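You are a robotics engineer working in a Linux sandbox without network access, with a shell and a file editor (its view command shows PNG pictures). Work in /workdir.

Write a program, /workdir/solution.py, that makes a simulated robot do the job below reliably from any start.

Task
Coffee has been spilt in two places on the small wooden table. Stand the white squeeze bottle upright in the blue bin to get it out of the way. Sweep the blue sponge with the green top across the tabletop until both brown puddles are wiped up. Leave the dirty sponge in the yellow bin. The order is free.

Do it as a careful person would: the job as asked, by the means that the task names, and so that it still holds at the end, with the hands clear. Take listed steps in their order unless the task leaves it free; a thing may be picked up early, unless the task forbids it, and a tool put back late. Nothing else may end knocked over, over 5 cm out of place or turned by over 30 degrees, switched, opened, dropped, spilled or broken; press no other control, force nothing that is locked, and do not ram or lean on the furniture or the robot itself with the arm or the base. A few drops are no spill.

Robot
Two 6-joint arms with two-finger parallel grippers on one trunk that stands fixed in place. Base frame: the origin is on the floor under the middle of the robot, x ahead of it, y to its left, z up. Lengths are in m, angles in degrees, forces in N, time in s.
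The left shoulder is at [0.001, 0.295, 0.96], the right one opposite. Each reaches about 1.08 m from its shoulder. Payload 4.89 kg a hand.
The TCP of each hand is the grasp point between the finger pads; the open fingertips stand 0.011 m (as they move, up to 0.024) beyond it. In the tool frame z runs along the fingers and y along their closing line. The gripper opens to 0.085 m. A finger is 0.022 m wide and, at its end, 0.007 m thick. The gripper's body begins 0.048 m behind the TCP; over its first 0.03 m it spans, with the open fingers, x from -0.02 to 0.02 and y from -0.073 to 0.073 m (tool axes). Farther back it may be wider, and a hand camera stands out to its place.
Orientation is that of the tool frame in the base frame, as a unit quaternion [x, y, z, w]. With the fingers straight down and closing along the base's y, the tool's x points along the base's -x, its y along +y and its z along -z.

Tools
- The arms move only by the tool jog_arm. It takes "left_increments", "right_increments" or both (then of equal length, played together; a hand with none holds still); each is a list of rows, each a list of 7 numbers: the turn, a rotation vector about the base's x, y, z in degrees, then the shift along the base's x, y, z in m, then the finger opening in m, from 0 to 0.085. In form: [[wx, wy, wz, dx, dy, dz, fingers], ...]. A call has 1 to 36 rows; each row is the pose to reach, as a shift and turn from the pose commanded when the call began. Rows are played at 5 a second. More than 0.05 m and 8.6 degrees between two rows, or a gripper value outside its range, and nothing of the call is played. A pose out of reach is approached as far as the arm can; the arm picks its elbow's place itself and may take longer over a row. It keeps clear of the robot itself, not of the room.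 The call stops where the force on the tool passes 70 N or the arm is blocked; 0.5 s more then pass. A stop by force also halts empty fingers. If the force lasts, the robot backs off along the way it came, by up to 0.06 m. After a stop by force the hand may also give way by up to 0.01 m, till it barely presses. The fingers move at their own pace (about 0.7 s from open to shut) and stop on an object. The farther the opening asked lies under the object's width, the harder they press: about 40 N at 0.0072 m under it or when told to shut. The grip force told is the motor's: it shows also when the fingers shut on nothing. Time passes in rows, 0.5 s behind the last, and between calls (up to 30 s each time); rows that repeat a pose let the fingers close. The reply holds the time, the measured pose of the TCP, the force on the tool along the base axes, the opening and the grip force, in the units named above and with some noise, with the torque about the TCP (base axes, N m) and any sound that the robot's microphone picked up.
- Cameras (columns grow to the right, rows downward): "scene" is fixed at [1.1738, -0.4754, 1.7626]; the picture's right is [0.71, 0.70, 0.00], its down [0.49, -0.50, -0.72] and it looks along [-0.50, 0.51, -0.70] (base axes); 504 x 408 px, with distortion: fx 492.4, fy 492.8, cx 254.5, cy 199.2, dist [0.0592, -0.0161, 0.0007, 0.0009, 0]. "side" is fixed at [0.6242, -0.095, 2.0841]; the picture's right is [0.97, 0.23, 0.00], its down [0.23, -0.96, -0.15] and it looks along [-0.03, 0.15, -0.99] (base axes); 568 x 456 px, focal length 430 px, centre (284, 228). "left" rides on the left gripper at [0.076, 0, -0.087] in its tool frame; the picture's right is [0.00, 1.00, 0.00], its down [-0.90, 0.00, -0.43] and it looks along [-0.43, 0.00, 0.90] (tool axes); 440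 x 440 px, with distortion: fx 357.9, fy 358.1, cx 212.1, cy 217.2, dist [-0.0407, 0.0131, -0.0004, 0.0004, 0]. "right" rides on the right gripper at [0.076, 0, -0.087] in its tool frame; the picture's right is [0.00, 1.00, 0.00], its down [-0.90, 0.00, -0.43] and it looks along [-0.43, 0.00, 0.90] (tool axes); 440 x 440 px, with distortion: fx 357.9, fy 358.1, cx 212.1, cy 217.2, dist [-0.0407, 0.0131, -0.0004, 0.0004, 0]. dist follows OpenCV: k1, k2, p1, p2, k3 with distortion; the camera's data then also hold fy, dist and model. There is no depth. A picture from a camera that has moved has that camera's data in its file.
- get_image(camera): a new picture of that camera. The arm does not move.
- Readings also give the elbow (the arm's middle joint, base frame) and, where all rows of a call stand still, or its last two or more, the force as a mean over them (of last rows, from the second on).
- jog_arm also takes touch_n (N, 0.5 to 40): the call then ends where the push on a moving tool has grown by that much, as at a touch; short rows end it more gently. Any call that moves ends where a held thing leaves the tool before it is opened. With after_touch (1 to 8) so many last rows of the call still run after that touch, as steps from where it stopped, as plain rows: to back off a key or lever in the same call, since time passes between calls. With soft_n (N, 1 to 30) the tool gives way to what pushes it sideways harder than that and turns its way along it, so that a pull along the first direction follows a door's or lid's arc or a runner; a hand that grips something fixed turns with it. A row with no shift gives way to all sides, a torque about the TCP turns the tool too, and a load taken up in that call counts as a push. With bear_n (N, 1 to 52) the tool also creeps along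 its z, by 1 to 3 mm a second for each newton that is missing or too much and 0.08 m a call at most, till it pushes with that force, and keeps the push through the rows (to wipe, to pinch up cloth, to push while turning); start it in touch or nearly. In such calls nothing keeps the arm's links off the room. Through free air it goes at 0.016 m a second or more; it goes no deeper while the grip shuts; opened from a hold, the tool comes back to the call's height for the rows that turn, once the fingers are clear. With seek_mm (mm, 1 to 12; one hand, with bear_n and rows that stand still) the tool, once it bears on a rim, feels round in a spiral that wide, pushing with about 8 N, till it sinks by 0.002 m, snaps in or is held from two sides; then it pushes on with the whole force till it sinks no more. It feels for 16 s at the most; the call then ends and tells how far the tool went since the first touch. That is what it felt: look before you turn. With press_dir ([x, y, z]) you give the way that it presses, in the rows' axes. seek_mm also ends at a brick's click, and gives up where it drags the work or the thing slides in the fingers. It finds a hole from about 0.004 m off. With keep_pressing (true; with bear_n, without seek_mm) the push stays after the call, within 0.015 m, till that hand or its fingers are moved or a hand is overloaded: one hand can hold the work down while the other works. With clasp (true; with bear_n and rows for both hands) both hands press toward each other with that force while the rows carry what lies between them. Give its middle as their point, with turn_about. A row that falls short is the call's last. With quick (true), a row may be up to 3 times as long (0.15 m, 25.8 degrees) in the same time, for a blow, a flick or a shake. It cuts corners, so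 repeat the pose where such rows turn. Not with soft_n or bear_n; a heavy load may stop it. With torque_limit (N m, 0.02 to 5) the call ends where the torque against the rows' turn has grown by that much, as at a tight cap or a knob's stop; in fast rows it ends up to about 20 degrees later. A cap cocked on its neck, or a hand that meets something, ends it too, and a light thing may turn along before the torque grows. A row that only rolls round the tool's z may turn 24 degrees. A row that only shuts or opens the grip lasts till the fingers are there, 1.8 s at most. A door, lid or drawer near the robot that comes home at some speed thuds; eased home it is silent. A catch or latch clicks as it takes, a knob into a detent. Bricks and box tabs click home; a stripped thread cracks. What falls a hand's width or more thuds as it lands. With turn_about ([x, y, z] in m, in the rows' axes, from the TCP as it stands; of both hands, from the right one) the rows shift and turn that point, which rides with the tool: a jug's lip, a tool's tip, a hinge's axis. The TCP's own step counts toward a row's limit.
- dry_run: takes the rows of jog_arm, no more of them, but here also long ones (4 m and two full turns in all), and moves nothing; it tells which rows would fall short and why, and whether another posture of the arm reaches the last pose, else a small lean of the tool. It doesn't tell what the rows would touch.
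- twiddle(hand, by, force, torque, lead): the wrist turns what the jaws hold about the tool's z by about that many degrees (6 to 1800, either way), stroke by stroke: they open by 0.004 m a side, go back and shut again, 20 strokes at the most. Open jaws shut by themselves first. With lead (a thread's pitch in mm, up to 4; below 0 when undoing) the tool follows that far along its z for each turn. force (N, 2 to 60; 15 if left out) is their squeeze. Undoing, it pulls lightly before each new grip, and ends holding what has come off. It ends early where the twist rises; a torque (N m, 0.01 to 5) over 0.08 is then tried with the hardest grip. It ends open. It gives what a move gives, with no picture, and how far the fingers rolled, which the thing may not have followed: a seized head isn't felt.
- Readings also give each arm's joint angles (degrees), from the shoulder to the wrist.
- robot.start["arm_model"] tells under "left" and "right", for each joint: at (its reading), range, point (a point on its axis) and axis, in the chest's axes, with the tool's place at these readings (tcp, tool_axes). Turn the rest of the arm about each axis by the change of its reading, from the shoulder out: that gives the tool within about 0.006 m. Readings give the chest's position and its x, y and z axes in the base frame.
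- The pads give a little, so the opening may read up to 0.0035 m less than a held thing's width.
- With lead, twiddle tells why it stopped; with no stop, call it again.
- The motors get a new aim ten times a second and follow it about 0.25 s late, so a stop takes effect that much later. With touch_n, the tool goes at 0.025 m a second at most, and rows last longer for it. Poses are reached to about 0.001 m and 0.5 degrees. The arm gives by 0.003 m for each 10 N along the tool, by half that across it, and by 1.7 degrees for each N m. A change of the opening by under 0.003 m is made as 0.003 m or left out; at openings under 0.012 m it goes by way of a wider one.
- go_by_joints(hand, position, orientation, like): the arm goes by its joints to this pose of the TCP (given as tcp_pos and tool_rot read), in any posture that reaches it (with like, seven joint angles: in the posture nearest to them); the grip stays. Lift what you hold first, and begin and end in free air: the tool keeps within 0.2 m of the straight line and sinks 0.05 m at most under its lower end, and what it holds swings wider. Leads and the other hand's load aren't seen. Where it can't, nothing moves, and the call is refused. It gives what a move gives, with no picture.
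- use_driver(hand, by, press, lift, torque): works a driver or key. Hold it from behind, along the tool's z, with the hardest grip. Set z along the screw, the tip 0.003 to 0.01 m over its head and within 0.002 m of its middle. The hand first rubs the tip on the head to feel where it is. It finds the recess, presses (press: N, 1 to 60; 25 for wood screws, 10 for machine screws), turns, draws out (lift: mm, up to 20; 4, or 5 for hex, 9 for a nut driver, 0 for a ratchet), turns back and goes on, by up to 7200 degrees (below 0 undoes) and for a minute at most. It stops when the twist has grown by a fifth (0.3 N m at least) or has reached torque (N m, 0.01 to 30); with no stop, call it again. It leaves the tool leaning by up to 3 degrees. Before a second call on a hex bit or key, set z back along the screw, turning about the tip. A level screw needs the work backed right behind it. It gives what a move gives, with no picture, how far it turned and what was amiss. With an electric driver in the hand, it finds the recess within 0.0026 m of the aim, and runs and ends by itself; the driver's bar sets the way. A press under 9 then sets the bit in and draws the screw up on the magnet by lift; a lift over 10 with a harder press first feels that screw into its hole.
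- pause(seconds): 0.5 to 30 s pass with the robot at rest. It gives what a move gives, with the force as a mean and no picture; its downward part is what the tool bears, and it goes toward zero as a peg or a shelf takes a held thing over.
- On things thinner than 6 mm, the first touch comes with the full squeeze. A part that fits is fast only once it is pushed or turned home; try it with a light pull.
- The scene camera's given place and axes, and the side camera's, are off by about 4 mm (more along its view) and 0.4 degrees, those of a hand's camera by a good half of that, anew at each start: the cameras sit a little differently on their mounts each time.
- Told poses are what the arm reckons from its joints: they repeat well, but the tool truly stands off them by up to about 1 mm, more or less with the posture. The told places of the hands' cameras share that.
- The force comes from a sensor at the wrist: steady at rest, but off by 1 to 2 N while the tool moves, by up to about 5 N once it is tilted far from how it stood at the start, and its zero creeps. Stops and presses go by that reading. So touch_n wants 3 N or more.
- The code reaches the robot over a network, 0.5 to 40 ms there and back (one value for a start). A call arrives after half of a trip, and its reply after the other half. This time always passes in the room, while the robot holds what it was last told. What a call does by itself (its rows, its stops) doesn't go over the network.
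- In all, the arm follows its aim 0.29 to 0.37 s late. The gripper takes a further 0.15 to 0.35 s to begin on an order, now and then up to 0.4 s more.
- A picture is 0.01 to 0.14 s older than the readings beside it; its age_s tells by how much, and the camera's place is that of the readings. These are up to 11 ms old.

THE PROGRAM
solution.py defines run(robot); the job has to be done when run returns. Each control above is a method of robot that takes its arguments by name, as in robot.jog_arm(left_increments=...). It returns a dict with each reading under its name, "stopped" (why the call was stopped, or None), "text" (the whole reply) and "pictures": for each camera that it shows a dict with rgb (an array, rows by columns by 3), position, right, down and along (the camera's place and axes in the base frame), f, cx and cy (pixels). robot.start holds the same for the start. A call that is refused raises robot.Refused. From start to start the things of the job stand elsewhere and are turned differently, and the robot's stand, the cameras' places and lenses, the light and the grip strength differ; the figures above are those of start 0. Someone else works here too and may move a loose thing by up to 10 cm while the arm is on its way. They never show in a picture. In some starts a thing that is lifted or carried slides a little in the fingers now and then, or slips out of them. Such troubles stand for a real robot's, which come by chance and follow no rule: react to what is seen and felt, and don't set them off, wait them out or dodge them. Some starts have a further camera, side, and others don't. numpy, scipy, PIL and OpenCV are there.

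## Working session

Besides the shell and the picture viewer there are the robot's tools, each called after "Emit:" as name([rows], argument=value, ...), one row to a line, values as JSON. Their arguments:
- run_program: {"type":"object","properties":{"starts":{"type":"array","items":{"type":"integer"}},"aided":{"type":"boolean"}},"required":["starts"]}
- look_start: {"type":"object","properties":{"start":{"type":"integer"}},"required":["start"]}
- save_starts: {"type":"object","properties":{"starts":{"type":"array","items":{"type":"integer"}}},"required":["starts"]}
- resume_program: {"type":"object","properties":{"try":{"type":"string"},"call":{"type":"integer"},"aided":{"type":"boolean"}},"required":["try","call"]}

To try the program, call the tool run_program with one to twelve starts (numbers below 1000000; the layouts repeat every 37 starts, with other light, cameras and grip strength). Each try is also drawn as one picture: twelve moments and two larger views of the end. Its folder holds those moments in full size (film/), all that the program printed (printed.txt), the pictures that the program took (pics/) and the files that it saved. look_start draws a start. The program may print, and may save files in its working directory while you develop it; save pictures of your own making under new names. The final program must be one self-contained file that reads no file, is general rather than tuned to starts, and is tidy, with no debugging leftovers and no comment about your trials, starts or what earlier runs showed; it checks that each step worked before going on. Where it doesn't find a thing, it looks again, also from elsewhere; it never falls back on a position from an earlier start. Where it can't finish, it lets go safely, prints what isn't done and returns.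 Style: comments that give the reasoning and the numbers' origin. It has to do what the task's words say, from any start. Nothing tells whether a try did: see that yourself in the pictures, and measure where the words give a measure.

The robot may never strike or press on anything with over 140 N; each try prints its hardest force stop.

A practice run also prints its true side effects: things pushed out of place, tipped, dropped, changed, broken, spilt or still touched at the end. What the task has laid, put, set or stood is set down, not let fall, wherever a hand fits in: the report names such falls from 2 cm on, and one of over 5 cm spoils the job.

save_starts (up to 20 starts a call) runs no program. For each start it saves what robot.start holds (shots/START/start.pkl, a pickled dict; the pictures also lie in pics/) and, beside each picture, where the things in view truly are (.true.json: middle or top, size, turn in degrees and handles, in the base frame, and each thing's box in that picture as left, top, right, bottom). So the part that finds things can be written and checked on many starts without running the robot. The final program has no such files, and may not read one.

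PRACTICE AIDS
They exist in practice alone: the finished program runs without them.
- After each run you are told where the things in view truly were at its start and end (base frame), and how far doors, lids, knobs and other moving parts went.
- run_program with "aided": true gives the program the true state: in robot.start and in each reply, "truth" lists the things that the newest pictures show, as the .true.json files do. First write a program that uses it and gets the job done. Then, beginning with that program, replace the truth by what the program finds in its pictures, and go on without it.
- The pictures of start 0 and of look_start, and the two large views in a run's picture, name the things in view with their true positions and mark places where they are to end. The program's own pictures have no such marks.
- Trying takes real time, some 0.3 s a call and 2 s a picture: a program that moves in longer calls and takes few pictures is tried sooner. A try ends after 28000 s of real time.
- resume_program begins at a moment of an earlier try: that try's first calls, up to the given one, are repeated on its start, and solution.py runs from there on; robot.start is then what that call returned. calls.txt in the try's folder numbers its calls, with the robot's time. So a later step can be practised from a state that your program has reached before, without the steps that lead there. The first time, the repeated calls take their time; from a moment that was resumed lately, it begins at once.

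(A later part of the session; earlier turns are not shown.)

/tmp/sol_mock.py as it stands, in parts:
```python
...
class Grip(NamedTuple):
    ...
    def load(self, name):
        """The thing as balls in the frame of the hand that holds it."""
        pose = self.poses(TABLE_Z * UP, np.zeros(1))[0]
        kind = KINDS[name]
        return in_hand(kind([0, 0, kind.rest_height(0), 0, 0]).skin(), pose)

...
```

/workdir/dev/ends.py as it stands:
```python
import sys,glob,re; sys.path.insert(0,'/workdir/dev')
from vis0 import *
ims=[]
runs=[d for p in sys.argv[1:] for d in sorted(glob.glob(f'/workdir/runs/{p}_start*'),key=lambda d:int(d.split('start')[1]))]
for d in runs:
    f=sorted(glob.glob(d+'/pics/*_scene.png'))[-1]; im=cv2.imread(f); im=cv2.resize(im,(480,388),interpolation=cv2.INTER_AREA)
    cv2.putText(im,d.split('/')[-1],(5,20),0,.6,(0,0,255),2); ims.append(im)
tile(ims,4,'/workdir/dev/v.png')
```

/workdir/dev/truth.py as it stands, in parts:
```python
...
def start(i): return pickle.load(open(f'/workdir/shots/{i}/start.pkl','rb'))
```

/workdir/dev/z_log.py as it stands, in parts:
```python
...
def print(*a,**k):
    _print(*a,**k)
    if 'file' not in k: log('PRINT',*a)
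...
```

```bash
cd /workdir/dev && python ends.py 012 && for d in ../runs/012_start*; do echo == $d; grep -E "PRINT Trouble|STOP|SOUND|plan_discard" $d/log.txt | cut -c1-170 | tail -4; done; grep -h TRUE ../runs/012_start*/log.txt | wc -l
```

```text
== ../runs/012_start14
 159.1 #73 plan_discard left -> [[0.987, 0.097, 0.973, 340.647, 35.0, 10.0] [0.987, 0.097, 1.071, 340.647, 35.0, 10.0] 0.022] (0.2)
 159.1 #73 plan_discard left -> [[0.987, 0.097, 0.973, 340.647, 35.0, 10.0] [0.987, 0.097, 1.071, 340.647, 35.0, 10.0] 0.022] (0.2)
 163.9 #77 plan_discard left -> [[0.987, 0.097, 0.973, 340.647, 35.0, 10.0] [0.987, 0.097, 1.071, 340.647, 35.0, 10.0] 0.022] (0.2)
== ../runs/012_start15
 164.8 #76 plan_discard left -> [[0.96, 0.053, 0.967, 317.434, 30.0, 0.0] [0.96, 0.053, 1.073, 317.434, 30.0, 0.0] 0.014] (0.3)
 164.8 #76 plan_discard left -> [[0.96, 0.053, 0.967, 317.434, 30.0, 0.0] [0.96, 0.053, 1.073, 317.434, 30.0, 0.0] 0.014] (0.3)
 177.6 #81 plan_discard left -> [[0.96, 0.053, 0.967, 317.434, 30.0, 0.0] [0.96, 0.053, 1.073, 317.434, 30.0, 0.0] 0.014] (0.3)
== ../runs/012_start16
 167.2 #80 plan_discard left -> [[1.025, 0.211, 0.97, 336.929, 30.0, 10.0] [1.025, 0.211, 1.077, 336.929, 30.0, 10.0] 0.017] (0.3)
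 167.2 #80 plan_discard left -> [[1.025, 0.211, 0.97, 336.929, 30.0, 10.0] [1.025, 0.211, 1.077, 336.929, 30.0, 10.0] 0.017] (0.2)
 180.7 #86 plan_discard left -> [[1.025, 0.207, 0.97, 336.682, 30.0, 10.0] [1.025, 0.207, 1.077, 336.682, 30.0, 10.0] 0.017] (0.3)
== ../runs/012_start17
 192.4 #93 plan_discard left -> [[1.039, 0.159, 0.98, 344.007, 40.0, 10.0] [1.039, 0.159, 1.065, 344.007, 40.0, 10.0] 0.032] (0.2)
 192.4 #93 plan_discard left -> [[1.039, 0.159, 0.98, 344.007, 40.0, 10.0] [1.039, 0.159, 1.065, 344.007, 40.0, 10.0] 0.032] (0.2)
 197.2 #97 plan_discard left -> [[1.039, 0.159, 0.98, 344.007, 40.0, 10.0] [1.039, 0.159, 1.065, 344.007, 40.0, 10.0] 0.032] (0.2)
== ../runs/012_start18
 257.0 #112 plan_discard right -> [[0.928, -0.024, 0.974, 44.506, 25.0, 0.0] [0.928, -0.024, 1.078, 44.506, 25.0, 0.0] 0.018] (0.3)
 257.0 #112 plan_discard right -> [[0.928, -0.024, 0.974, 44.506, 25.0, 0.0] [0.928, -0.024, 1.078, 44.506, 25.0, 0.0] 0.018] (0.3)
 270.9 #118 plan_discard right -> [[0.928, -0.024, 0.974, 44.506, 25.0, 0.0] [0.928, -0.024, 1.078, 44.506, 25.0, 0.0] 0.018] (0.3)
== ../runs/012_start19
 184.9 #85 plan_discard left -> [[0.96, 0.099, 0.97, 330.392, 30.0, -10.0] [0.96, 0.099, 1.077, 330.392, 30.0, -10.0] 0.017] (0.4)
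 184.9 #85 plan_discard left -> [[0.96, 0.099, 0.97, 330.392, 30.0, -10.0] [0.96, 0.099, 1.077, 330.392, 30.0, -10.0] 0.017] (0.3)
 198.6 #91 plan_discard left -> [[0.96, 0.099, 0.97, 330.392, 30.0, -10.0] [0.96, 0.099, 1.077, 330.392, 30.0, -10.0] 0.017] (0.3)
== ../runs/012_start20
 170.1 #83 plan_discard left -> [[1.009, 0.076, 0.983, 11.409, 40.0, -10.0] [1.009, 0.076, 1.065, 11.409, 40.0, -10.0] 0.035] (0.2)
 170.1 #83 plan_discard left -> [[1.009, 0.076, 0.983, 11.409, 40.0, -10.0] [1.009, 0.076, 1.065, 11.409, 40.0, -10.0] 0.035] (0.2)
 175.4 #87 plan_discard left -> [[1.009, 0.076, 0.983, 11.409, 40.0, -10.0] [1.009, 0.076, 1.065, 11.409, 40.0, -10.0] 0.035] (0.2)
== ../runs/012_start21
 236.2 #104 plan_discard left -> [[1.015, 0.032, 0.979, 307.098, 45.0, 10.0] [1.015, 0.032, 1.058, 307.098, 45.0, 10.0] 0.034] (0.2)
 236.2 #104 plan_discard left -> [[1.015, 0.032, 0.979, 307.098, 45.0, 10.0] [1.015, 0.032, 1.058, 307.098, 45.0, 10.0] 0.034] (0.2)
 241.7 #108 plan_discard left -> [[1.015, 0.032, 0.979, 307.098, 45.0, 10.0] [1.015, 0.032, 1.058, 307.098, 45.0, 10.0] 0.034] (0.3)
== ../runs/012_start22
 209.0 #95 plan_discard left -> [[1.024, 0.147, 0.975, 324.179, 40.0, -10.0] [1.024, 0.147, 1.065, 324.179, 40.0, -10.0] 0.027] (0.3)
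 209.0 #95 plan_discard left -> [[1.024, 0.147, 0.975, 324.179, 40.0, -10.0] [1.024, 0.147, 1.065, 324.179, 40.0, -10.0] 0.027] (0.2)
 223.3 #101 plan_discard left -> [[1.024, 0.147, 0.975, 324.179, 40.0, -10.0] [1.024, 0.147, 1.065, 324.179, 40.0, -10.0] 0.027] (0.3)
== ../runs/012_start23
 162.0 #73 plan_discard left -> [[1.022, 0.229, 0.969, 348.328, 30.0, 0.0] [1.022, 0.229, 1.073, 348.328, 30.0, 0.0] 0.016] (0.2)
 162.0 #73 plan_discard left -> [[1.022, 0.229, 0.969, 348.328, 30.0, 0.0] [1.022, 0.229, 1.073, 348.328, 30.0, 0.0] 0.016] (0.2)
 175.1 #79 plan_discard left -> [[1.022, 0.229, 0.969, 348.328, 30.0, 0.0] [1.022, 0.229, 1.073, 348.328, 30.0, 0.0] 0.016] (0.2)
== ../runs/012_start24
 168.7 #76 plan_discard left -> [[1.06, 0.179, 0.985, 7.15, 45.0, 0.0] [1.06, 0.179, 1.053, 7.15, 45.0, 0.0] 0.040] (0.2)
 168.7 #76 plan_discard left -> [[1.06, 0.179, 0.985, 7.15, 45.0, 0.0] [1.06, 0.179, 1.053, 7.15, 45.0, 0.0] 0.040] (0.2)
 174.1 #80 plan_discard left -> [[1.06, 0.179, 0.985, 7.15, 45.0, 0.0] [1.06, 0.179, 1.053, 7.15, 45.0, 0.0] 0.040] (0.2)
== ../runs/012_start25
 180.5 #81 plan_discard right -> [[0.527, -0.306, 0.97, 85.79, 30.0, 10.0] [0.527, -0.306, 1.077, 85.79, 30.0, 10.0] 0.017] (0.6)
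 180.5 #81 plan_discard right -> [[0.527, -0.306, 0.97, 85.79, 30.0, 10.0] [0.527, -0.306, 1.077, 85.79, 30.0, 10.0] 0.017] (0.4)
 185.2 #85 plan_discard right -> [[0.512, -0.28, 0.971, 16.221, 25.0, 0.0] [0.512, -0.28, 1.078, 16.221, 25.0, 0.0] 0.015] (0.5)
 189.6 #89 plan_discard right -> [[0.512, -0.28, 0.971, 16.221, 25.0, 0.0] [0.512, -0.28, 1.078, 16.221, 25.0, 0.0] 0.015] (0.5)
126
```

View /workdir/dev/v.png

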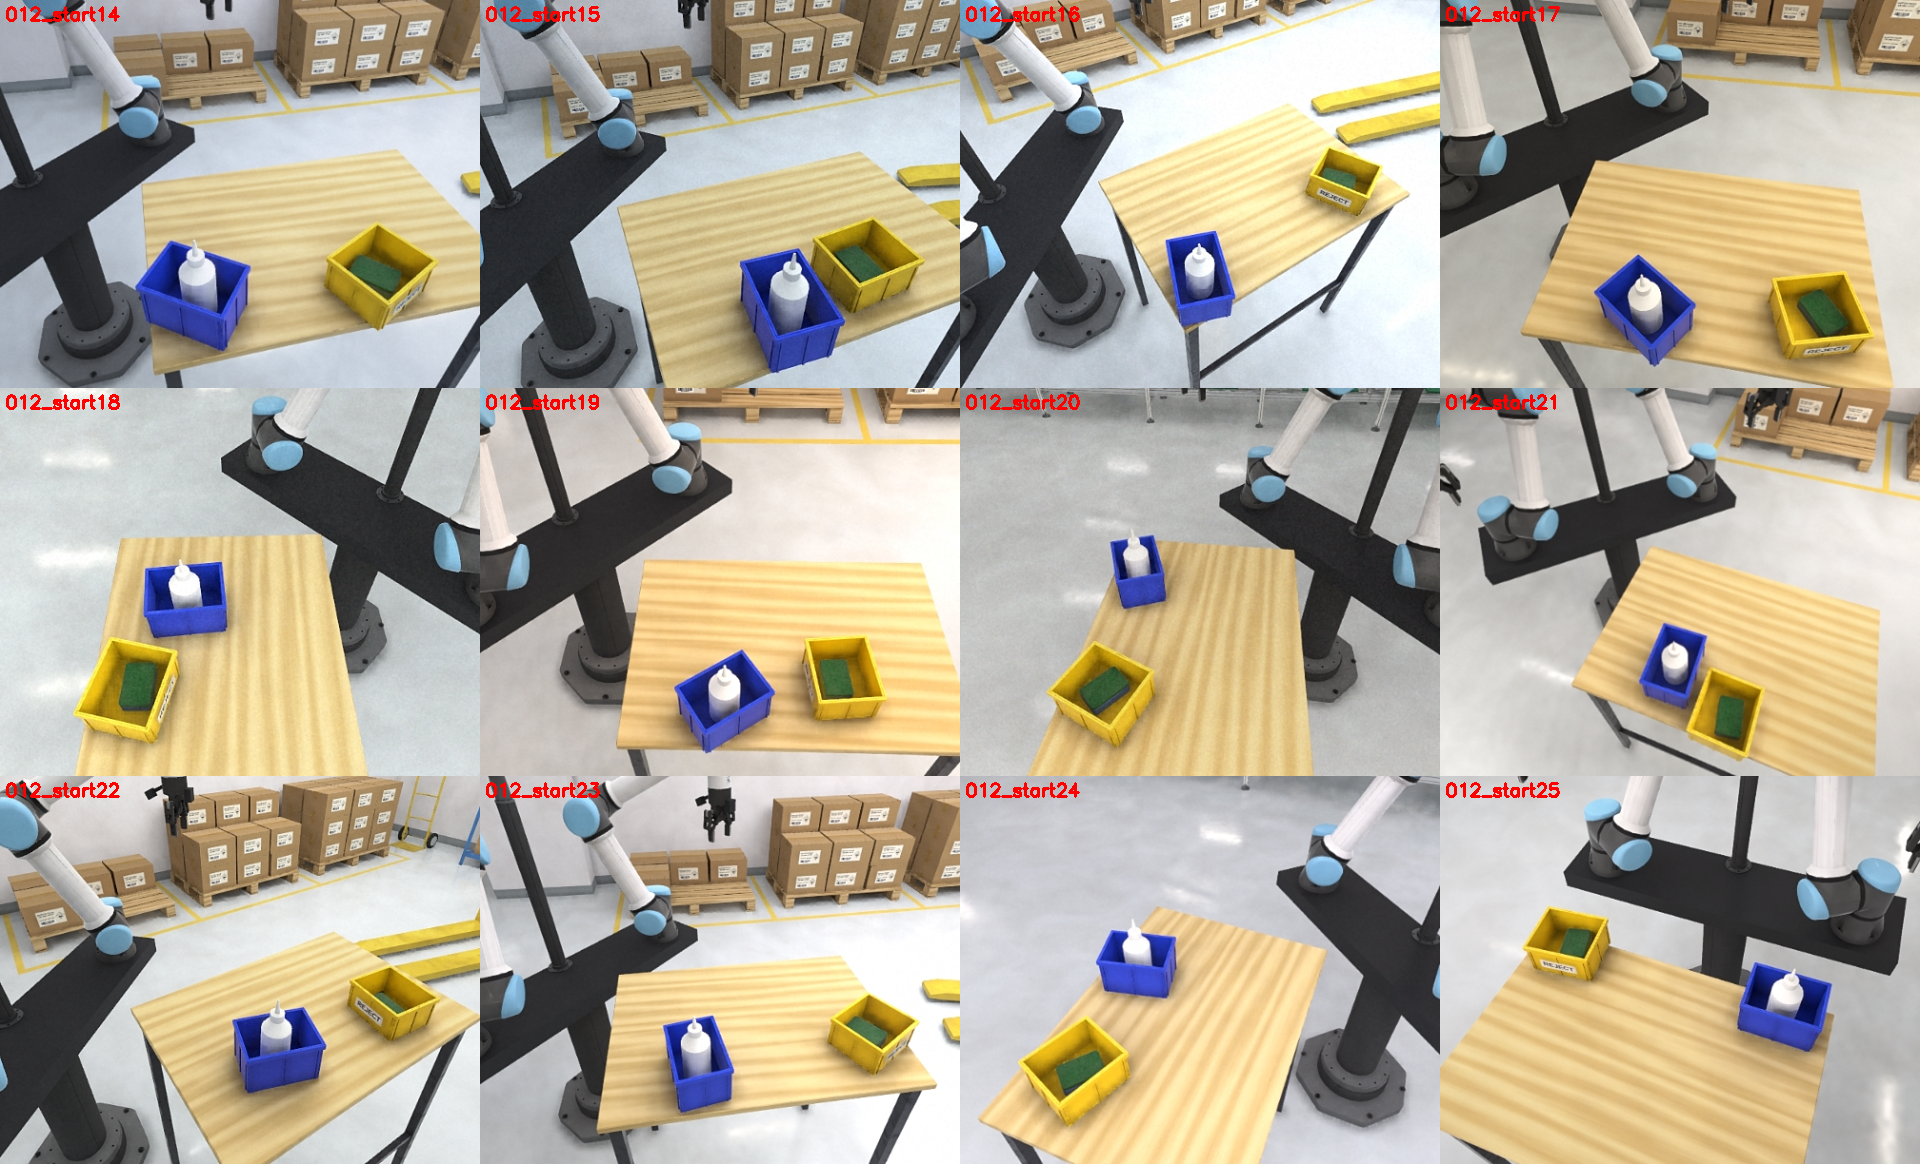

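```bash
cd /workdir/dev && grep -nE "TRUE|LOOK|feel_to|sweep|let_go" ../runs/012_start25/log.txt | cut -c1-230 | tail -32
```

```text
40:  75.3 #43 LOOK ['scene', 'side', 'left'] {'sponge': '[0.651, 0.121, 0.916, 73.275, 0.0]'} coffee 1861 (0.4)
44:  87.3 #48 LOOK ['scene', 'side', 'right'] {'sponge': '[0.651, 0.12, 0.916, 73.575, 0.0]'} coffee 1860 (0.3)
45:  94.5 #50 feel_to right [0.644, 0.095, 0.933, 73.575, 45.0, 0.0] -> False (0.0)
46:  99.6 #52 > sweep right [0.835, -0.287, 0.941, 105.0, 45.0, 0.0] [0.788, -0.114, 0.941, 105.0, 45.0, 0.0]
48: 107.8 #54 feel_to right [0.835, -0.287, 0.931, 105.0, 45.0, 0.0] -> True (0.0)
49: 112.8 #55 > sweep right [0.801, -0.284, 0.941, 105.0, 45.0, 0.0] [0.76, -0.133, 0.941, 105.0, 45.0, 0.0]
51: 118.0 #57 feel_to right [0.801, -0.284, 0.931, 105.0, 45.0, 0.0] -> True (0.0)
52: 122.7 #58 > sweep right [0.864, -0.273, 0.941, 105.0, 45.0, 0.0] [0.824, -0.123, 0.941, 105.0, 45.0, 0.0]
54: 127.8 #60 feel_to right [0.864, -0.273, 0.931, 105.0, 45.0, 0.0] -> True (0.0)
55: 132.5 #61 > sweep right [0.785, -0.257, 0.941, 105.0, 45.0, 0.0] [0.76, -0.164, 0.941, 105.0, 45.0, 0.0]
57: 137.5 #63 feel_to right [0.785, -0.257, 0.931, 105.0, 45.0, 0.0] -> True (0.0)
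60: 144.4 #66    TRUE sponge [0.769, -0.444, 0.99] None None
61: 144.4 #66    TRUE reject cell bin [0.534, -0.283, 0.945] 96.0 0
62: 144.4 #68 LOOK ['scene', 'side', 'right'] {'sponge': None} coffee 934 (0.3)
63: 144.4 #68 > sweep right [0.778, -0.112, 0.941, 90.0, 45.0, 0.0] [0.778, 0.056, 0.941, 90.0, 45.0, 0.0]
65: 152.4 #70 feel_to right [0.778, -0.112, 0.931, 90.0, 45.0, 0.0] -> True (0.0)
66: 157.3 #71 > sweep right [0.746, -0.112, 0.941, 90.0, 45.0, 0.0] [0.746, 0.056, 0.941, 90.0, 45.0, 0.0]
68: 162.5 #73 feel_to right [0.746, -0.112, 0.931, 90.0, 45.0, 0.0] -> True (0.0)
69: 167.3 #74 > sweep right [0.81, -0.106, 0.941, 90.0, 45.0, 0.0] [0.81, 0.038, 0.941, 90.0, 45.0, 0.0]
71: 172.6 #76 feel_to right [0.81, -0.106, 0.931, 90.0, 45.0, 0.0] -> True (0.0)
74: 180.5 #79    TRUE sponge [0.744, -0.274, 0.99] None None
75: 180.5 #81 LOOK ['scene', 'side', 'right'] {} coffee 0 (0.3)
79: 185.2 #83    TRUE sponge [0.522, -0.285, 1.045] None None
80: 185.2 #85 LOOK ['scene', 'side', 'right'] {'yellow': '[0.535, -0.282, 0.9, 96.562, 0.0]'} coffee 0 (0.3)
83: 189.6 #87    TRUE sponge [0.529, -0.274, 1.045] None None
84: 189.6 #89 LOOK ['scene', 'side', 'right'] {} coffee 0 (0.3)
87: 198.2 #91 feel_to right [0.512, -0.28, 0.971, 16.221, 25.0, 0.0] -> False (0.0)
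88: 198.2 #91 > let_go right 0.068
89: 204.1 #94    TRUE sponge [0.518, -0.279, 0.92] None None
90: 204.1 #96 LOOK ['scene', 'side', 'right'] {'sponge': '[0.518, -0.277, 0.916, 15.428, 0.0]', 'yellow': '[0.535, -0.28, 0.9, 95.062, 0.0]'} coffee 0 (0.3)
91: 204.1 #96 > let_go right
93: 213.7 #101 LOOK ['scene', 'side'] {} coffee 0 (0.3)
```

Emit:
run_program(starts=[26,27,28,29,30,31,32,33,34,35,36], aided=true)

```text
start 26: the program ran to its end; ended at 246 s after 115 calls; force stops 0; side effects: none; picture: runs/013_start26/film.png
truly, at the start (base frame, m): squeeze bottle middle [0.648, 0.038, 1.0], turned -139.0 degrees; parts bin middle [0.721, -0.249, 0.955], turned -117.0 degrees; sponge middle [0.546, -0.1, 0.916]; reject cell bin middle [0.974, -0.03, 0.945], turned -126.0 degrees
truly, at the end (base frame, m): squeeze bottle middle [0.702, -0.282, 1.004], turned -133.0 degrees; parts bin middle [0.715, -0.27, 0.955], turned -108.0 degrees; sponge middle [0.969, -0.025, 0.92]; reject cell bin middle [0.974, -0.03, 0.945], turned -126.0 degrees
Trouble: the sponge does not meet the table where it should
Trouble: the right arm was stopped: stopped in row 3 (right hand): the arm was blocked (forearm on something outside); the commanded pose is now the measured one
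Trouble: the sponge does not meet the table where it should
Trouble: the right arm fell short of its goal
Trouble: the sponge does not meet the table where it should
True [True, False] True True True

start 27: the program ran to its end; ended at 195 s after 94 calls; force stops 0; side effects: none; picture: runs/013_start27/film.png
truly, at the start (base frame, m): squeeze bottle middle [0.559, 0.144, 1.0], turned 138.0 degrees; parts bin middle [0.75, -0.093, 0.955], turned 48.0 degrees; sponge middle [0.589, -0.047, 0.916]; reject cell bin middle [1.038, 0.074, 0.945], turned -108.0 degrees
truly, at the end (base frame, m): squeeze bottle middle [0.749, -0.092, 1.004], turned 138.0 degrees; parts bin middle [0.75, -0.093, 0.955], turned 48.0 degrees; sponge middle [1.024, 0.067, 0.92]; reject cell bin middle [1.038, 0.074, 0.945], turned -108.0 degrees
True [True, True] True True True

start 28: the program ran to its end; ended at 209 s after 119 calls; force stops 0; side effects: laser bin was pushed out of place; picture: runs/013_start28/film.png
truly, at the start (base frame, m): squeeze bottle middle [0.479, -0.25, 1.0], turned 18.0 degrees; parts bin middle [0.512, -0.641, 0.955], turned -109.0 degrees; sponge middle [0.342, -0.412, 0.916]; reject cell bin middle [0.926, -0.652, 0.945], turned 139.0 degrees
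truly, at the end (base frame, m): squeeze bottle middle [0.479, -0.25, 1.0], turned 18.0 degrees; parts bin middle [0.565, -0.599, 0.955], turned -101.0 degrees; sponge middle [0.917, -0.654, 0.92]; reject cell bin middle [0.926, -0.652, 0.945], turned 139.0 degrees
Trouble: the right arm fell short of its goal
Trouble: the right arm fell short of its goal
Trouble: the right arm fell short of its goal
Trouble: the right arm fell short of its goal
Trouble: the right arm fell short of its goal
False [True, True] True False True

start 29: the program ran to its end; ended at 222 s after 104 calls; force stops 0; side effects: none; picture: runs/013_start29/film.png
truly, at the start (base frame, m): squeeze bottle middle [0.508, 0.009, 1.0], turned 174.0 degrees; parts bin middle [0.829, -0.102, 0.955], turned 43.0 degrees; sponge middle [0.549, -0.137, 0.916]; reject cell bin middle [1.066, 0.144, 0.945], turned -80.0 degrees
truly, at the end (base frame, m): squeeze bottle middle [0.832, -0.1, 1.004], turned 166.0 degrees; parts bin middle [0.829, -0.102, 0.955], turned 43.0 degrees; sponge middle [1.056, 0.132, 0.92]; reject cell bin middle [1.066, 0.144, 0.945], turned -80.0 degrees
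True [True, True] True True True

start 30: the program ran to its end; ended at 244 s after 114 calls; force stops 0; side effects: none; picture: runs/013_start30/film.png
truly, at the start (base frame, m): squeeze bottle middle [0.833, 0.147, 1.0], turned -169.0 degrees; parts bin middle [0.532, 0.187, 0.955], turned 100.0 degrees; sponge middle [0.851, 0.268, 0.916]; reject cell bin middle [0.57, -0.331, 0.945], turned 98.0 degrees
truly, at the end (base frame, m): squeeze bottle middle [0.529, 0.184, 1.004], turned -169.0 degrees; parts bin middle [0.532, 0.187, 0.955], turned 100.0 degrees; sponge middle [0.565, -0.333, 0.92]; reject cell bin middle [0.57, -0.331, 0.945], turned 98.0 degrees
True [True, True] True True True

start 31: the program ran to its end; ended at 217 s after 102 calls; force stops 0; side effects: none; picture: runs/013_start31/film.png
truly, at the start (base frame, m): squeeze bottle middle [0.503, 0.182, 1.0], turned 91.0 degrees; parts bin middle [0.834, 0.038, 0.955], turned -129.0 degrees; sponge middle [0.639, -0.148, 0.916]; reject cell bin middle [0.986, 0.169, 0.945], turned -142.0 degrees
truly, at the end (base frame, m): squeeze bottle middle [0.831, 0.04, 1.004], turned 92.0 degrees; parts bin middle [0.834, 0.038, 0.955], turned -129.0 degrees; sponge middle [0.986, 0.174, 0.92]; reject cell bin middle [0.986, 0.169, 0.945], turned -142.0 degrees
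True [True, True] True True True

start 32: the program crashed; ended at 205 s after 111 calls; force stops 0; side effects: bench sponge was laid on the spill, not wiped over it; pressed on glue table with the arm or base; picture: runs/013_start32/film.png
truly, at the start (base frame, m): squeeze bottle middle [0.491, -0.353, 1.0], turned 100.0 degrees; parts bin middle [0.52, -0.64, 0.955], turned 98.0 degrees; sponge middle [0.303, -0.564, 0.916]; reject cell bin middle [0.874, -0.655, 0.945], turned -20.0 degrees
truly, at the end (base frame, m): squeeze bottle middle [0.491, -0.353, 1.0], turned 100.0 degrees; parts bin middle [0.589, -0.585, 0.955], turned 96.0 degrees; sponge middle [0.303, -0.564, 0.916]; reject cell bin middle [0.874, -0.655, 0.945], turned -20.0 degrees
Trouble: the right arm was stopped: stopped in row 7 (right hand): the arm was blocked (upper arm on something outside); the commanded pose is now the measured one
Trouble: the right arm was stopped: stopped in row 2 (right hand): the arm was blocked (upper arm on something outside); the commanded pose is now the measured one
Trouble: the right arm was stopped: stopped in row 1 (right hand): the arm was blocked (upper arm on something outside); the commanded pose is now the measured one
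Trouble: the right arm was stopped: stopped in row 1 (right hand): the arm was blocked (upper arm on something outside); the commanded pose is now the measured one
Trouble: the right arm was stopped: stopped in row 3 (right hand): the arm was blocked (upper arm on something outside); the commanded pose is now the measured one
Trouble: the right arm was stopped: stopped in row 2 (right hand): the arm was blocked (upper arm on something outside); the commanded pose is now the measured one
Trouble: the right arm was stopped: stopped in row 5 (right hand): the arm was blocked (upper arm on something outside); the commanded pose is now the measured one
Trouble: the right arm was stopped: stopped in row 1 (right hand): the arm was blocked (upper arm on something outside); the commanded pose is now the measured one
Trouble: the right arm was stopped: stopped in row 1 (right hand): the arm was blocked (upper arm on something outside); the commanded pose is now the measured one
Traceback (most recent call last):
  File "solution.py", line 1432, in run
    def run(robot): _run(Spy(robot))
                    ~~~~^^^^^^^^^^^^
  File "solution.py", line 1380, in run
    hand.park()
    ~~~~~~~~~^^
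  File "solution.py", line 865, in park
    self.go(self.parking)
    ~~~~~~~^^^^^^^^^^^^^^
  File "solution.py", line 1401, in g
    t=time.process_time(); r=f(*a,**k)
                             ~^^^^^^^^
  File "solution.py", line 860, in go
    return self.follow(path)
           ~~~~~~~~~~~^^^^^^
  File "solution.py", line 791, in follow
    raise Trouble(f"the {self.name} arm was stopped: {stopped}")
<run_path>.Trouble: the right arm was stopped: stopped in row 1 (right hand): the arm was blocked (upper arm on something outside); the commanded pose is now the measured one

start 33: the program ran to its end; ended at 209 s after 93 calls; force stops 0; side effects: none; picture: runs/013_start33/film.png
truly, at the start (base frame, m): squeeze bottle middle [0.4, 0.036, 1.0], turned 22.0 degrees; parts bin middle [0.74, -0.158, 0.955], turned -35.0 degrees; sponge middle [0.466, -0.122, 0.916]; reject cell bin middle [1.019, 0.005, 0.945], turned 32.0 degrees
truly, at the end (base frame, m): squeeze bottle middle [0.739, -0.157, 1.004], turned 21.0 degrees; parts bin middle [0.74, -0.158, 0.955], turned -35.0 degrees; sponge middle [1.031, 0.025, 0.92]; reject cell bin middle [1.019, 0.005, 0.945], turned 32.0 degrees
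True [True, True] True True True

start 34: the program ran to its end; ended at 268 s after 137 calls; force stops 0; side effects: none; picture: runs/013_start34/film.png
truly, at the start (base frame, m): squeeze bottle middle [0.521, -0.101, 1.0], turned 116.0 degrees; parts bin middle [0.786, -0.223, 0.955], turned 143.0 degrees; sponge middle [0.637, -0.057, 0.916]; reject cell bin middle [0.896, -0.036, 0.945], turned -63.0 degrees
truly, at the end (base frame, m): squeeze bottle middle [0.785, -0.225, 1.004], turned 106.0 degrees; parts bin middle [0.786, -0.223, 0.955], turned 143.0 degrees; sponge middle [0.889, -0.037, 0.92]; reject cell bin middle [0.896, -0.036, 0.945], turned -63.0 degrees
Trouble: the bottle has slid down in the fingers
True [True, True] True True True

start 35: the program ran to its end; ended at 248 s after 118 calls; force stops 0; side effects: none; picture: runs/013_start35/film.png
truly, at the start (base frame, m): squeeze bottle middle [0.373, 0.047, 1.0], turned 129.0 degrees; parts bin middle [0.735, -0.191, 0.955], turned 21.0 degrees; sponge middle [0.531, -0.035, 0.916]; reject cell bin middle [0.863, 0.013, 0.945], turned 177.0 degrees
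truly, at the end (base frame, m): squeeze bottle middle [0.736, -0.191, 1.004], turned 139.0 degrees; parts bin middle [0.735, -0.191, 0.955], turned 21.0 degrees; sponge middle [0.87, 0.018, 0.92]; reject cell bin middle [0.863, 0.013, 0.945], turned 177.0 degrees
True [True, True] True True True

start 36: the program ran to its end; ended at 172 s after 84 calls; force stops 0; side effects: none; picture: runs/013_start36/film.png
truly, at the start (base frame, m): squeeze bottle middle [0.506, -0.038, 1.0], turned 148.0 degrees; parts bin middle [0.76, -0.153, 0.955], turned -173.0 degrees; sponge middle [0.373, 0.051, 0.916]; reject cell bin middle [1.015, 0.17, 0.945], turned 67.0 degrees
truly, at the end (base frame, m): squeeze bottle middle [0.761, -0.153, 1.004], turned 147.0 degrees; parts bin middle [0.76, -0.153, 0.955], turned -173.0 degrees; sponge middle [1.009, 0.174, 0.92]; reject cell bin middle [1.015, 0.17, 0.945], turned 67.0 degrees
True [True, True] True True True
```

```bash
cd /workdir/runs && head -24 013_start28/log.txt | cut -c1-260; echo; head -16 013_start32/log.txt | cut -c1-260; echo; head -c 1500 013_start32/calls.txt; ls 013_start32 013_start32/film
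```

```text
   0.0 #0 LOOK ['scene', 'right', 'left', 'side'] {'table': '[0.701, -0.453, 0.9, -0.328, 0.0]', 'blue': '[0.51, -0.643, 0.9, 70.612, 0.0]', 'yellow': '[0.923, -0.657, 0.9, 138.375, 0.0]', 'bottle': '[0.479, -0.25, 0.9, 0.0, 0.0]', 'sponge': '[0.341, -0.417, 0
   0.0 #0 > go left [0.36, 0.47, 1.28, 180.0, 0.0, 0.0]
   5.8 #1 > go right [0.36, -0.47, 1.28, 180.0, 0.0, 0.0]
   7.1 #2 plan_bottle  -> [right G(55.0, 0.122, 0.0, 0.058) [0.51, -0.643, 1.026, 20.0, 55.0, 0.0]] (0.4)
   7.1 #2 > look_at right <(16, 3)> blue
   7.1 #2 > go right [0.588, -0.67, 1.134, 160.0, 25.0, 0.0]
  10.8 #4    TRUE squeeze bottle [0.479, -0.25, 1.0] 18.0 0
  10.8 #4    TRUE parts bin [0.512, -0.641, 0.955] -109.0 0
  10.8 #4    TRUE sponge [0.342, -0.412, 0.916] None None
  10.8 #4    TRUE reject cell bin [0.926, -0.652, 0.945] 139.0 0
  10.8 #6 LOOK ['scene', 'side', 'right'] {'blue': '[0.51, -0.643, 0.9, 70.912, 0.0]'} coffee 1813 (0.3)
  10.8 #6 plan_bottle  -> [right G(55.0, 0.122, 0.0, 0.058) [0.51, -0.643, 1.026, 20.0, 55.0, 0.0]] (0.3)
  10.8 #6 > pick right bottle G(55.0, 0.122, 0.0, 0.058) [0.51, -0.643, 1.026, 20.0, 55.0, 0.0]
  10.8 #6 > go right [0.403, -0.313, 1.091, 40.0, 55.0, 0.0]
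  16.5 #7 PRINT Trouble: the right arm fell short of its goal
  16.5 #7 > recover  None
  16.5 #7 > let_go right
  18.1 #8 > back_off right
  21.0 #12 LOOK ['scene', 'side', 'right'] {'bottle': '[0.48, -0.248, 0.9, 0.0, 0.0]'} coffee 1899 (0.2)
  21.0 #12 plan_bottle  -> [right G(55.0, 0.122, 0.0, 0.058) [0.51, -0.643, 1.026, 20.0, 55.0, 0.0]] (0.3)
  21.0 #12 > look_at right <(16, 3)> blue
  21.0 #12 > go right [0.433, -0.615, 1.134, -20.0, 25.0, 0.0]
  25.3 #16 LOOK ['scene', 'side', 'right'] {'blue': '[0.513, -0.641, 0.9, 70.912, 0.0]', 'sponge': '[0.342, -0.412, 0.916, 136.65, 0.0]'} coffee 1899 (0.3)
  25.3 #16 plan_bottle  -> [right G(55.0, 0.122, 0.0, 0.058) [0.513, -0.641, 1.026, 20.0, 55.0, 0.0]] (0.4)

   0.0 #0 LOOK ['scene', 'right', 'left', 'side'] {'sponge': '[0.302, -0.567, 0.916, 62.063, 0.0]', 'blue': '[0.52, -0.643, 0.9, -81.638, 0.0]', 'yellow': '[0.876, -0.658, 0.9, 161.325, 0.0]', 'bottle': '[0.491, -0.356, 0.9, 0.0, 0.0]', 'table': '[0.65, -0.453
   0.0 #0 > go left [0.36, 0.47, 1.28, 180.0, 0.0, 0.0]
   5.3 #1 > go right [0.36, -0.47, 1.28, 180.0, 0.0, 0.0]
   7.4 #2 plan_bottle  -> [right G(55.0, 0.122, 0.0, 0.058) [0.52, -0.643, 1.026, 0.0, 55.0, 0.0]] (0.4)
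   7.4 #2 > look_at right <(16, 3)> blue
   7.4 #2 > go right [0.511, -0.642, 1.222, 180.0, 0.0, 0.0]
  10.4 #4    TRUE squeeze bottle [0.491, -0.353, 1.0] 100.0 0
  10.4 #4    TRUE parts bin [0.52, -0.64, 0.955] 98.0 0
  10.4 #4    TRUE sponge [0.303, -0.564, 0.916] None None
  10.4 #4    TRUE reject cell bin [0.874, -0.655, 0.945] -20.0 0
  10.4 #6 LOOK ['scene', 'side', 'right'] {'blue': '[0.52, -0.641, 0.9, -81.938, 0.0]'} coffee 1825 (0.3)
  10.4 #6 plan_bottle  -> [right G(55.0, 0.122, 0.0, 0.058) [0.52, -0.641, 1.026, 0.0, 55.0, 0.0]] (0.4)
  10.4 #6 > pick right bottle G(55.0, 0.122, 0.0, 0.058) [0.52, -0.641, 1.026, 0.0, 55.0, 0.0]
  10.4 #6 > go right [0.393, -0.356, 1.091, 0.0, 55.0, 0.0]
  18.7 #8 PRINT Trouble: the right arm fell short of its goal
  18.7 #8 > recover  None

1 5.3 s jog_arm
2 7.4 s jog_arm
3 10.4 s jog_arm
4 10.4 s get_image
5 10.4 s get_image
6 10.4 s get_image
7 16.8 s jog_arm
8 18.7 s jog_arm
9 20.4 s jog_arm
10 23.2 s jog_arm
11 23.2 s get_image
12 23.2 s get_image
13 23.3 s get_image
14 26.4 s jog_arm
15 26.4 s get_image
16 26.5 s get_image
17 26.5 s get_image
18 29.0 s jog_arm
19 30.7 s jog_arm
20 33.6 s jog_arm
21 33.6 s get_image
22 33.6 s get_image
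23 33.6 s get_image
24 36.2 s jog_arm
25 36.2 s get_image
26 36.3 s get_image
27 36.3 s get_image
28 38.9 s jog_arm
29 40.5 s jog_arm
30 43.4 s jog_arm
31 43.4 s get_image
32 43.5 s get_image
33 43.5 s get_image
34 46.2 s jog_arm
35 46.2 s get_image
36 46.2 s get_image
37 46.2 s get_image
38 48.8 s jog_arm
39 50.5 s jog_arm
40 53.3 s jog_arm
41 53.3 s get_image
42 53.4 s get_image
43 53.4 s get_image
44 56.1 s jog_arm
45 56.1 s get_image
46 56.2 s get_image
47 56.2 s get_image
48 58.7 s jog_arm
49 60.4 s jog_arm
50 63.2 s jog_arm
51 63.2 s get_image
52 63.3 s get_image
53 63.3 s get_image
54 67.3 s jog_arm
55 67.3 s get_image
56 67.3 s get_image
57 67.4 s get_image
58 70.9 s jog_arm
59 70.9 s get_image
60 71.0 s get_image
61 71.0 s get_image
62 73.4 s jog_arm
63 73.4 s get_image
64 73.4 s get_image
65 73.4 s get_image
66 79.8 s jog_arm
67 81.5 s jog_arm
68 84.5 s jog_arm
69 88.3 s jog_arm
70 90.0 s jog_arm
71 91.8 s jog_arm
72 94.9 s jog_arm
73 96.5 s jog_arm
74 97.4 s jog_arm
75 100.3 s jog_arm
76 102.0 s jog_arm
77 104.0 s jog_arm
78 110.2 s jog_arm
79 110.7 s jog_arm
80 111013_start32:
calls.txt
film
film.png
log.txt
pics
printed.txt
solution.py

013_start32/film:
00_0s.png
01_10s.png
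02_23s.png
03_36s.png
04_46s.png
05_56s.png
06_67s.png
07_80s.png
08_100s.png
09_137s.png
10_167s.png
11_205s.png
```

View /workdir/runs/013_start32/film.png

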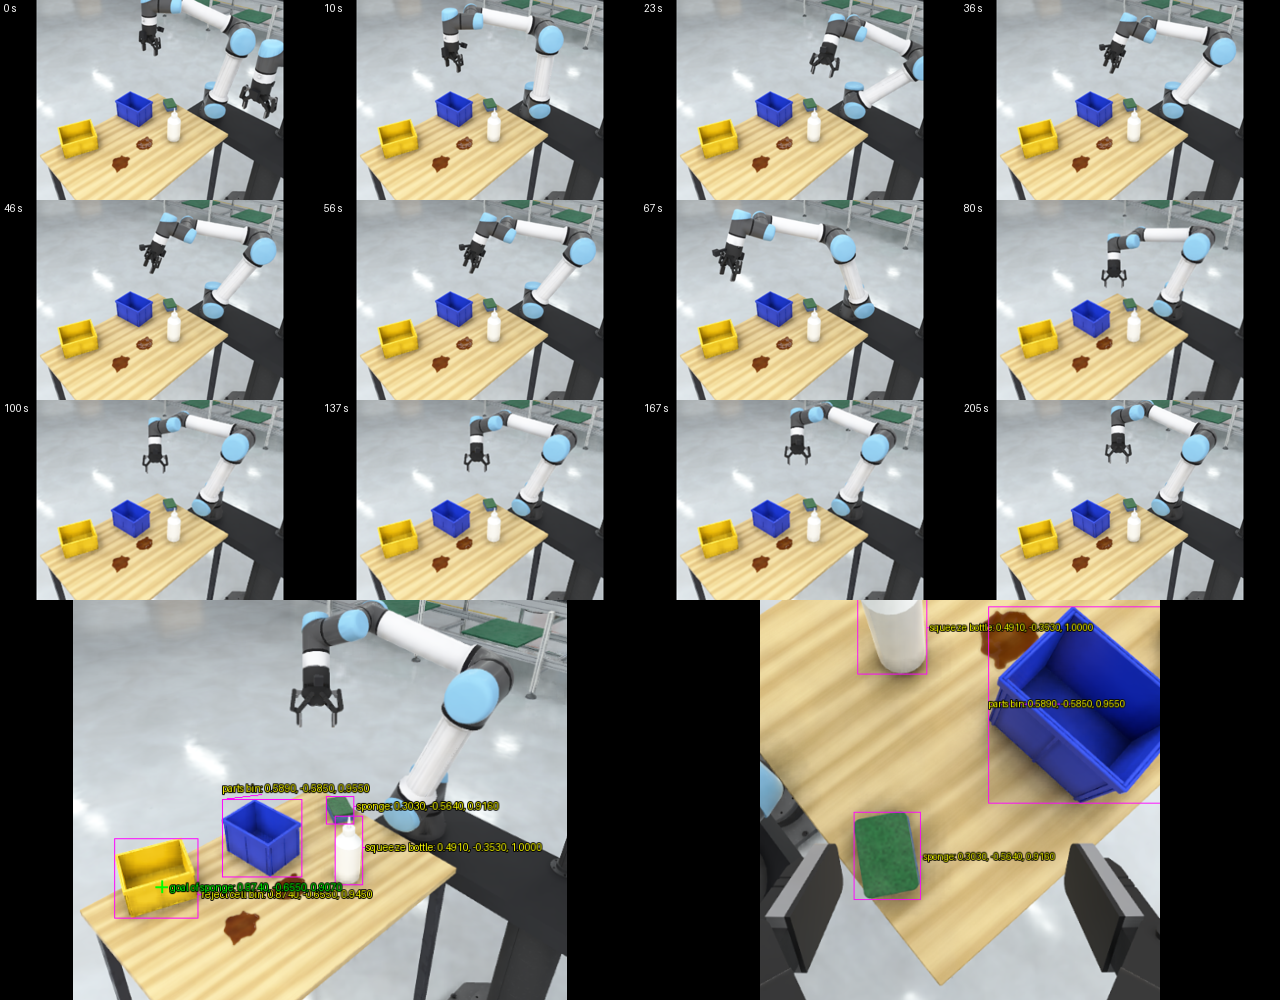

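```bash
cd /workdir && cp solution.py dev/sol_013.py && cat > solution.py <<'E'
def run(robot):
    print(robot.start["text"][:1800])
    print({k:v for k,v in robot.start.items() if k.startswith('right')})
E
sed -n 17,200p runs/013_start32/log.txt | grep -vE "TRUE sp|TRUE sq|TRUE rej|plan_bottle|recover|let_go|back_off" | cut -c1-200 | sed -n 18,50p
python - <<'E'
import pickle,numpy as np
s=pickle.load(open('/workdir/shots/32/start.pkl','rb'))
m=s['arm_model']['right']
for k,v in m.items(): print(k,np.round(v,3).tolist())
E
```

```text
  46.2 #37 LOOK ['scene', 'side', 'right'] {'sponge': '[0.306, -0.563, 0.916, 59.663, 0.0]', 'blue': '[0.523, -0.64, 0.9, -81.938, 0.0]'} coffee 1770 (0.3)
  46.2 #37 > pick right bottle G(55.0, 0.122, 0.0, 0.058) [0.523, -0.64, 1.026, 0.0, 55.0, 0.0]
  46.2 #37 > go right [0.396, -0.352, 1.091, 0.0, 55.0, 0.0]
  48.8 #38 PRINT Trouble: the right arm fell short of its goal
  53.3 #43 LOOK ['scene', 'side', 'right'] {'sponge': '[0.306, -0.563, 0.916, 60.263, 0.0]'} coffee 1771 (0.3)
  53.3 #43 > look_at right <(16, 3)> blue
  53.3 #43 > go right [0.433, -0.609, 1.203, -20.0, 25.0, 0.0]
  56.1 #47 LOOK ['scene', 'side', 'right'] {'sponge': '[0.306, -0.563, 0.916, 59.963, 0.0]', 'blue': '[0.523, -0.641, 0.9, -81.638, 0.0]'} coffee 1771 (0.2)
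  56.1 #47 > pick right bottle G(55.0, 0.122, 0.0, 0.058) [0.523, -0.641, 1.026, 0.0, 55.0, 0.0]
  56.1 #47 > go right [0.396, -0.352, 1.091, 0.0, 55.0, 0.0]
  58.7 #48 PRINT Trouble: the right arm fell short of its goal
  63.2 #53 LOOK ['scene', 'side', 'right'] {'sponge': '[0.306, -0.563, 0.916, 60.863, 0.0]'} coffee 1771 (0.3)
  63.2 #53 > look_at right <(16, 3)> yellow
  63.2 #53 > go right [0.767, -0.659, 1.267, 0.0, 25.0, 0.0]
  67.3 #57 LOOK ['scene', 'side', 'right'] {'yellow': '[0.876, -0.654, 0.9, 160.725, 0.0]'} coffee 1797 (0.3)
  67.3 #57 > look_at right <(1339, 3)>
  67.3 #57 > go right [0.622, -0.468, 1.054, 60.0, 25.0, 0.0]
  70.9 #61 LOOK ['scene', 'side', 'right'] {'bottle': '[0.492, -0.351, 0.9, 0.0, 0.0]'} coffee 1829 (0.4)
  70.9 #61 > look_at right <(1787, 3)>
  70.9 #61 > go right [0.765, -0.459, 1.054, 40.0, 25.0, 0.0]
  73.4 #65 LOOK ['scene', 'side', 'right'] {} coffee 1835 (0.3)
  73.4 #65 > pick right sponge G(45.0, 0.033, 0.026, 0.034) [0.496, -0.468, 0.941, 15.0, 45.0, 0.0]
  73.4 #65 > go right [0.252, -0.66, 1.018, 60.863, 45.0, 0.0]
  79.8 #66 STOP stopped in row 18 (right hand): the arm was blocked; the commanded pose is now the measured one
  79.8 #66 PRINT Trouble: the right arm was stopped: stopped in row 18 (right hand): the arm was blocked; the commanded pose is now the measured one
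  84.5 #68 STOP stopped in row 9 (right hand): the arm was blocked (upper arm on something outside); the commanded pose is now the measured one
  84.5 #68 PRINT Trouble: the right arm was stopped: stopped in row 9 (right hand): the arm was blocked (upper arm on something outside); the commanded pose is now the measured one
  84.5 #68 > pick right sponge G(45.0, 0.033, 0.026, 0.034) [0.496, -0.468, 0.941, 15.0, 45.0, 0.0]
  84.5 #68 > go right [0.252, -0.66, 1.018, 60.863, 45.0, 0.0]
  88.3 #69 STOP stopped in row 2 (right hand): the arm was blocked; the commanded pose is now the measured one
  88.3 #69 PRINT Trouble: the right arm was stopped: stopped in row 2 (right hand): the arm was blocked; the commanded pose is now the measured one
  91.8 #71 STOP stopped in row 4 (right hand): the arm was blocked (upper arm on something outside); the commanded pose is now the measured one
  91.8 #71 PRINT Trouble: the right arm was stopped: stopped in row 4 (right hand): the arm was blocked (upper arm on something outside); the commanded pose is now the measured one
at [-50.66, -11.4, 0.0, 78.92, 67.56, 89.97, -50.6]
range [[-170.0, 170.0], [-95.0, 112.0], [0.0, 0.0], [2.0, 164.0], [-66.0, 273.0], [-170.0, 170.0], [-175.0, 175.0]]
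point [[0.06, -0.42, 0.0], [0.167, -0.332, 0.0], [0.167, -0.332, 0.0], [0.012, -0.351, 0.417], [0.242, -0.631, 0.566], [0.34, -0.55, 0.566], [0.404, -0.628, 0.467]]
axis [[0.0, 0.0, 1.0], [0.774, 0.634, 0.0], [0.0, 0.0, 0.0], [0.774, 0.634, 0.0], [-0.774, -0.634, 0.0], [-0.634, 0.774, -0.001], [0.001, -0.0, -1.0]]Traceback (most recent call last):
  File "<stdin>", line 4, in <module>
    return _wrapfunc(a, 'round', decimals=decimals, out=out)
    return _wrapit(obj, method, *args, **kwds)
    result = getattr(arr, method)(*args, **kwds)
numpy._core._exceptions._UFuncOutputCastingError: Cannot cast ufunc 'multiply' output from dtype('float64') to dtype('bool') with casting rule 'same_kind'
```

Emit:
resume_program(try="013_start32", call=8)

```text
start 32: the program ran to its end; ended at 19 s after 0 calls; force stops 0; side effects: bench sponge was laid on the spill, not wiped over it; picture: runs/014_start32/film.png
truly, at the start (base frame, m): squeeze bottle middle [0.491, -0.353, 1.0], turned 100.0 degrees; parts bin middle [0.52, -0.64, 0.955], turned 98.0 degrees; sponge middle [0.303, -0.564, 0.916]; reject cell bin middle [0.874, -0.655, 0.945], turned -20.0 degrees
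truly, at the end (base frame, m): squeeze bottle middle [0.491, -0.353, 1.0], turned 100.0 degrees; parts bin middle [0.52, -0.64, 0.955], turned 98.0 degrees; sponge middle [0.303, -0.564, 0.916]; reject cell bin middle [0.874, -0.655, 0.945], turned -20.0 degrees
t: 18.7
left_tcp_pos: [0.3597, 0.4703, 1.2798]
left_tool_rot: [0.001, 1.0, 0.0, 0.0]
left_ft_force: [-0.4, -0.1, 0.3]
left_wrist_torque: [0.04, -0.04, -0.01]
left_gripper_width: 0.0853
left_grip_force: 0.0
left_joint angles: [-35.7, -24.7, 0.0, 88.1, 63.4, 90.0, -35.8]
left_elbow: [-0.0802, 0.3109, 1.346]
right_tcp_pos: [0.4019, -0.3966, 1.1316]
right_tool_rot: [0.925, 0.173, 0.334, -0.06]
right_ft_force: [0.5, 0.8, -0.3]
right_wrist_torque: [-0.07, 0.04, -0.07]
right_gripper_width: 0.0853
right_grip_force: 0.0
right_joint angles: [-51.2, -51.8, 0.0, 131.5, 94.0, 52.6, 112.5]
right_elbow: [-0.1441, -0.155, 1.223]
right hand out of reach, approached as far as the arm can: row 6 (row 6: the arm would meet the robot's body; short by 0.005 m and 2.0 degrees)
right joints allow a turn about the tool's z of: [60.0, -280.0]
chest position: [0.0, 0.0002, 0.9598]
chest axes: [[1.0, 0.0, 0.0], [0.0, 1.0, 0.0], [0.0, 0.0, 1.0]]
{'right_tcp_pos': [0.4019, -0.3966, 1.1316], 'right_tool_rot': [0.925, 0.173, 0.334, -0.06], 'right_ft_force': [0.5, 0.8, -0.3], 'right_wrist_torque': [-0.07, 0.04, -0.07], 'right_gripper_width': 0.0853, 'right_grip_force': 0.0, 'right_joint angles': [-51.2, -51.8, 0.0, 131.5, 94.0, 52.6, 112.5], 'right_elbow': [-0.1441, -0.155, 1.223], 'right hand out of reach, approached as far as the arm can': "row 6 (row 6: the arm would meet the robot's body; short by 0.005 m and 2.0 degrees)", "right joints allow a turn about the tool's z of": [60.0, -280.0]}
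```

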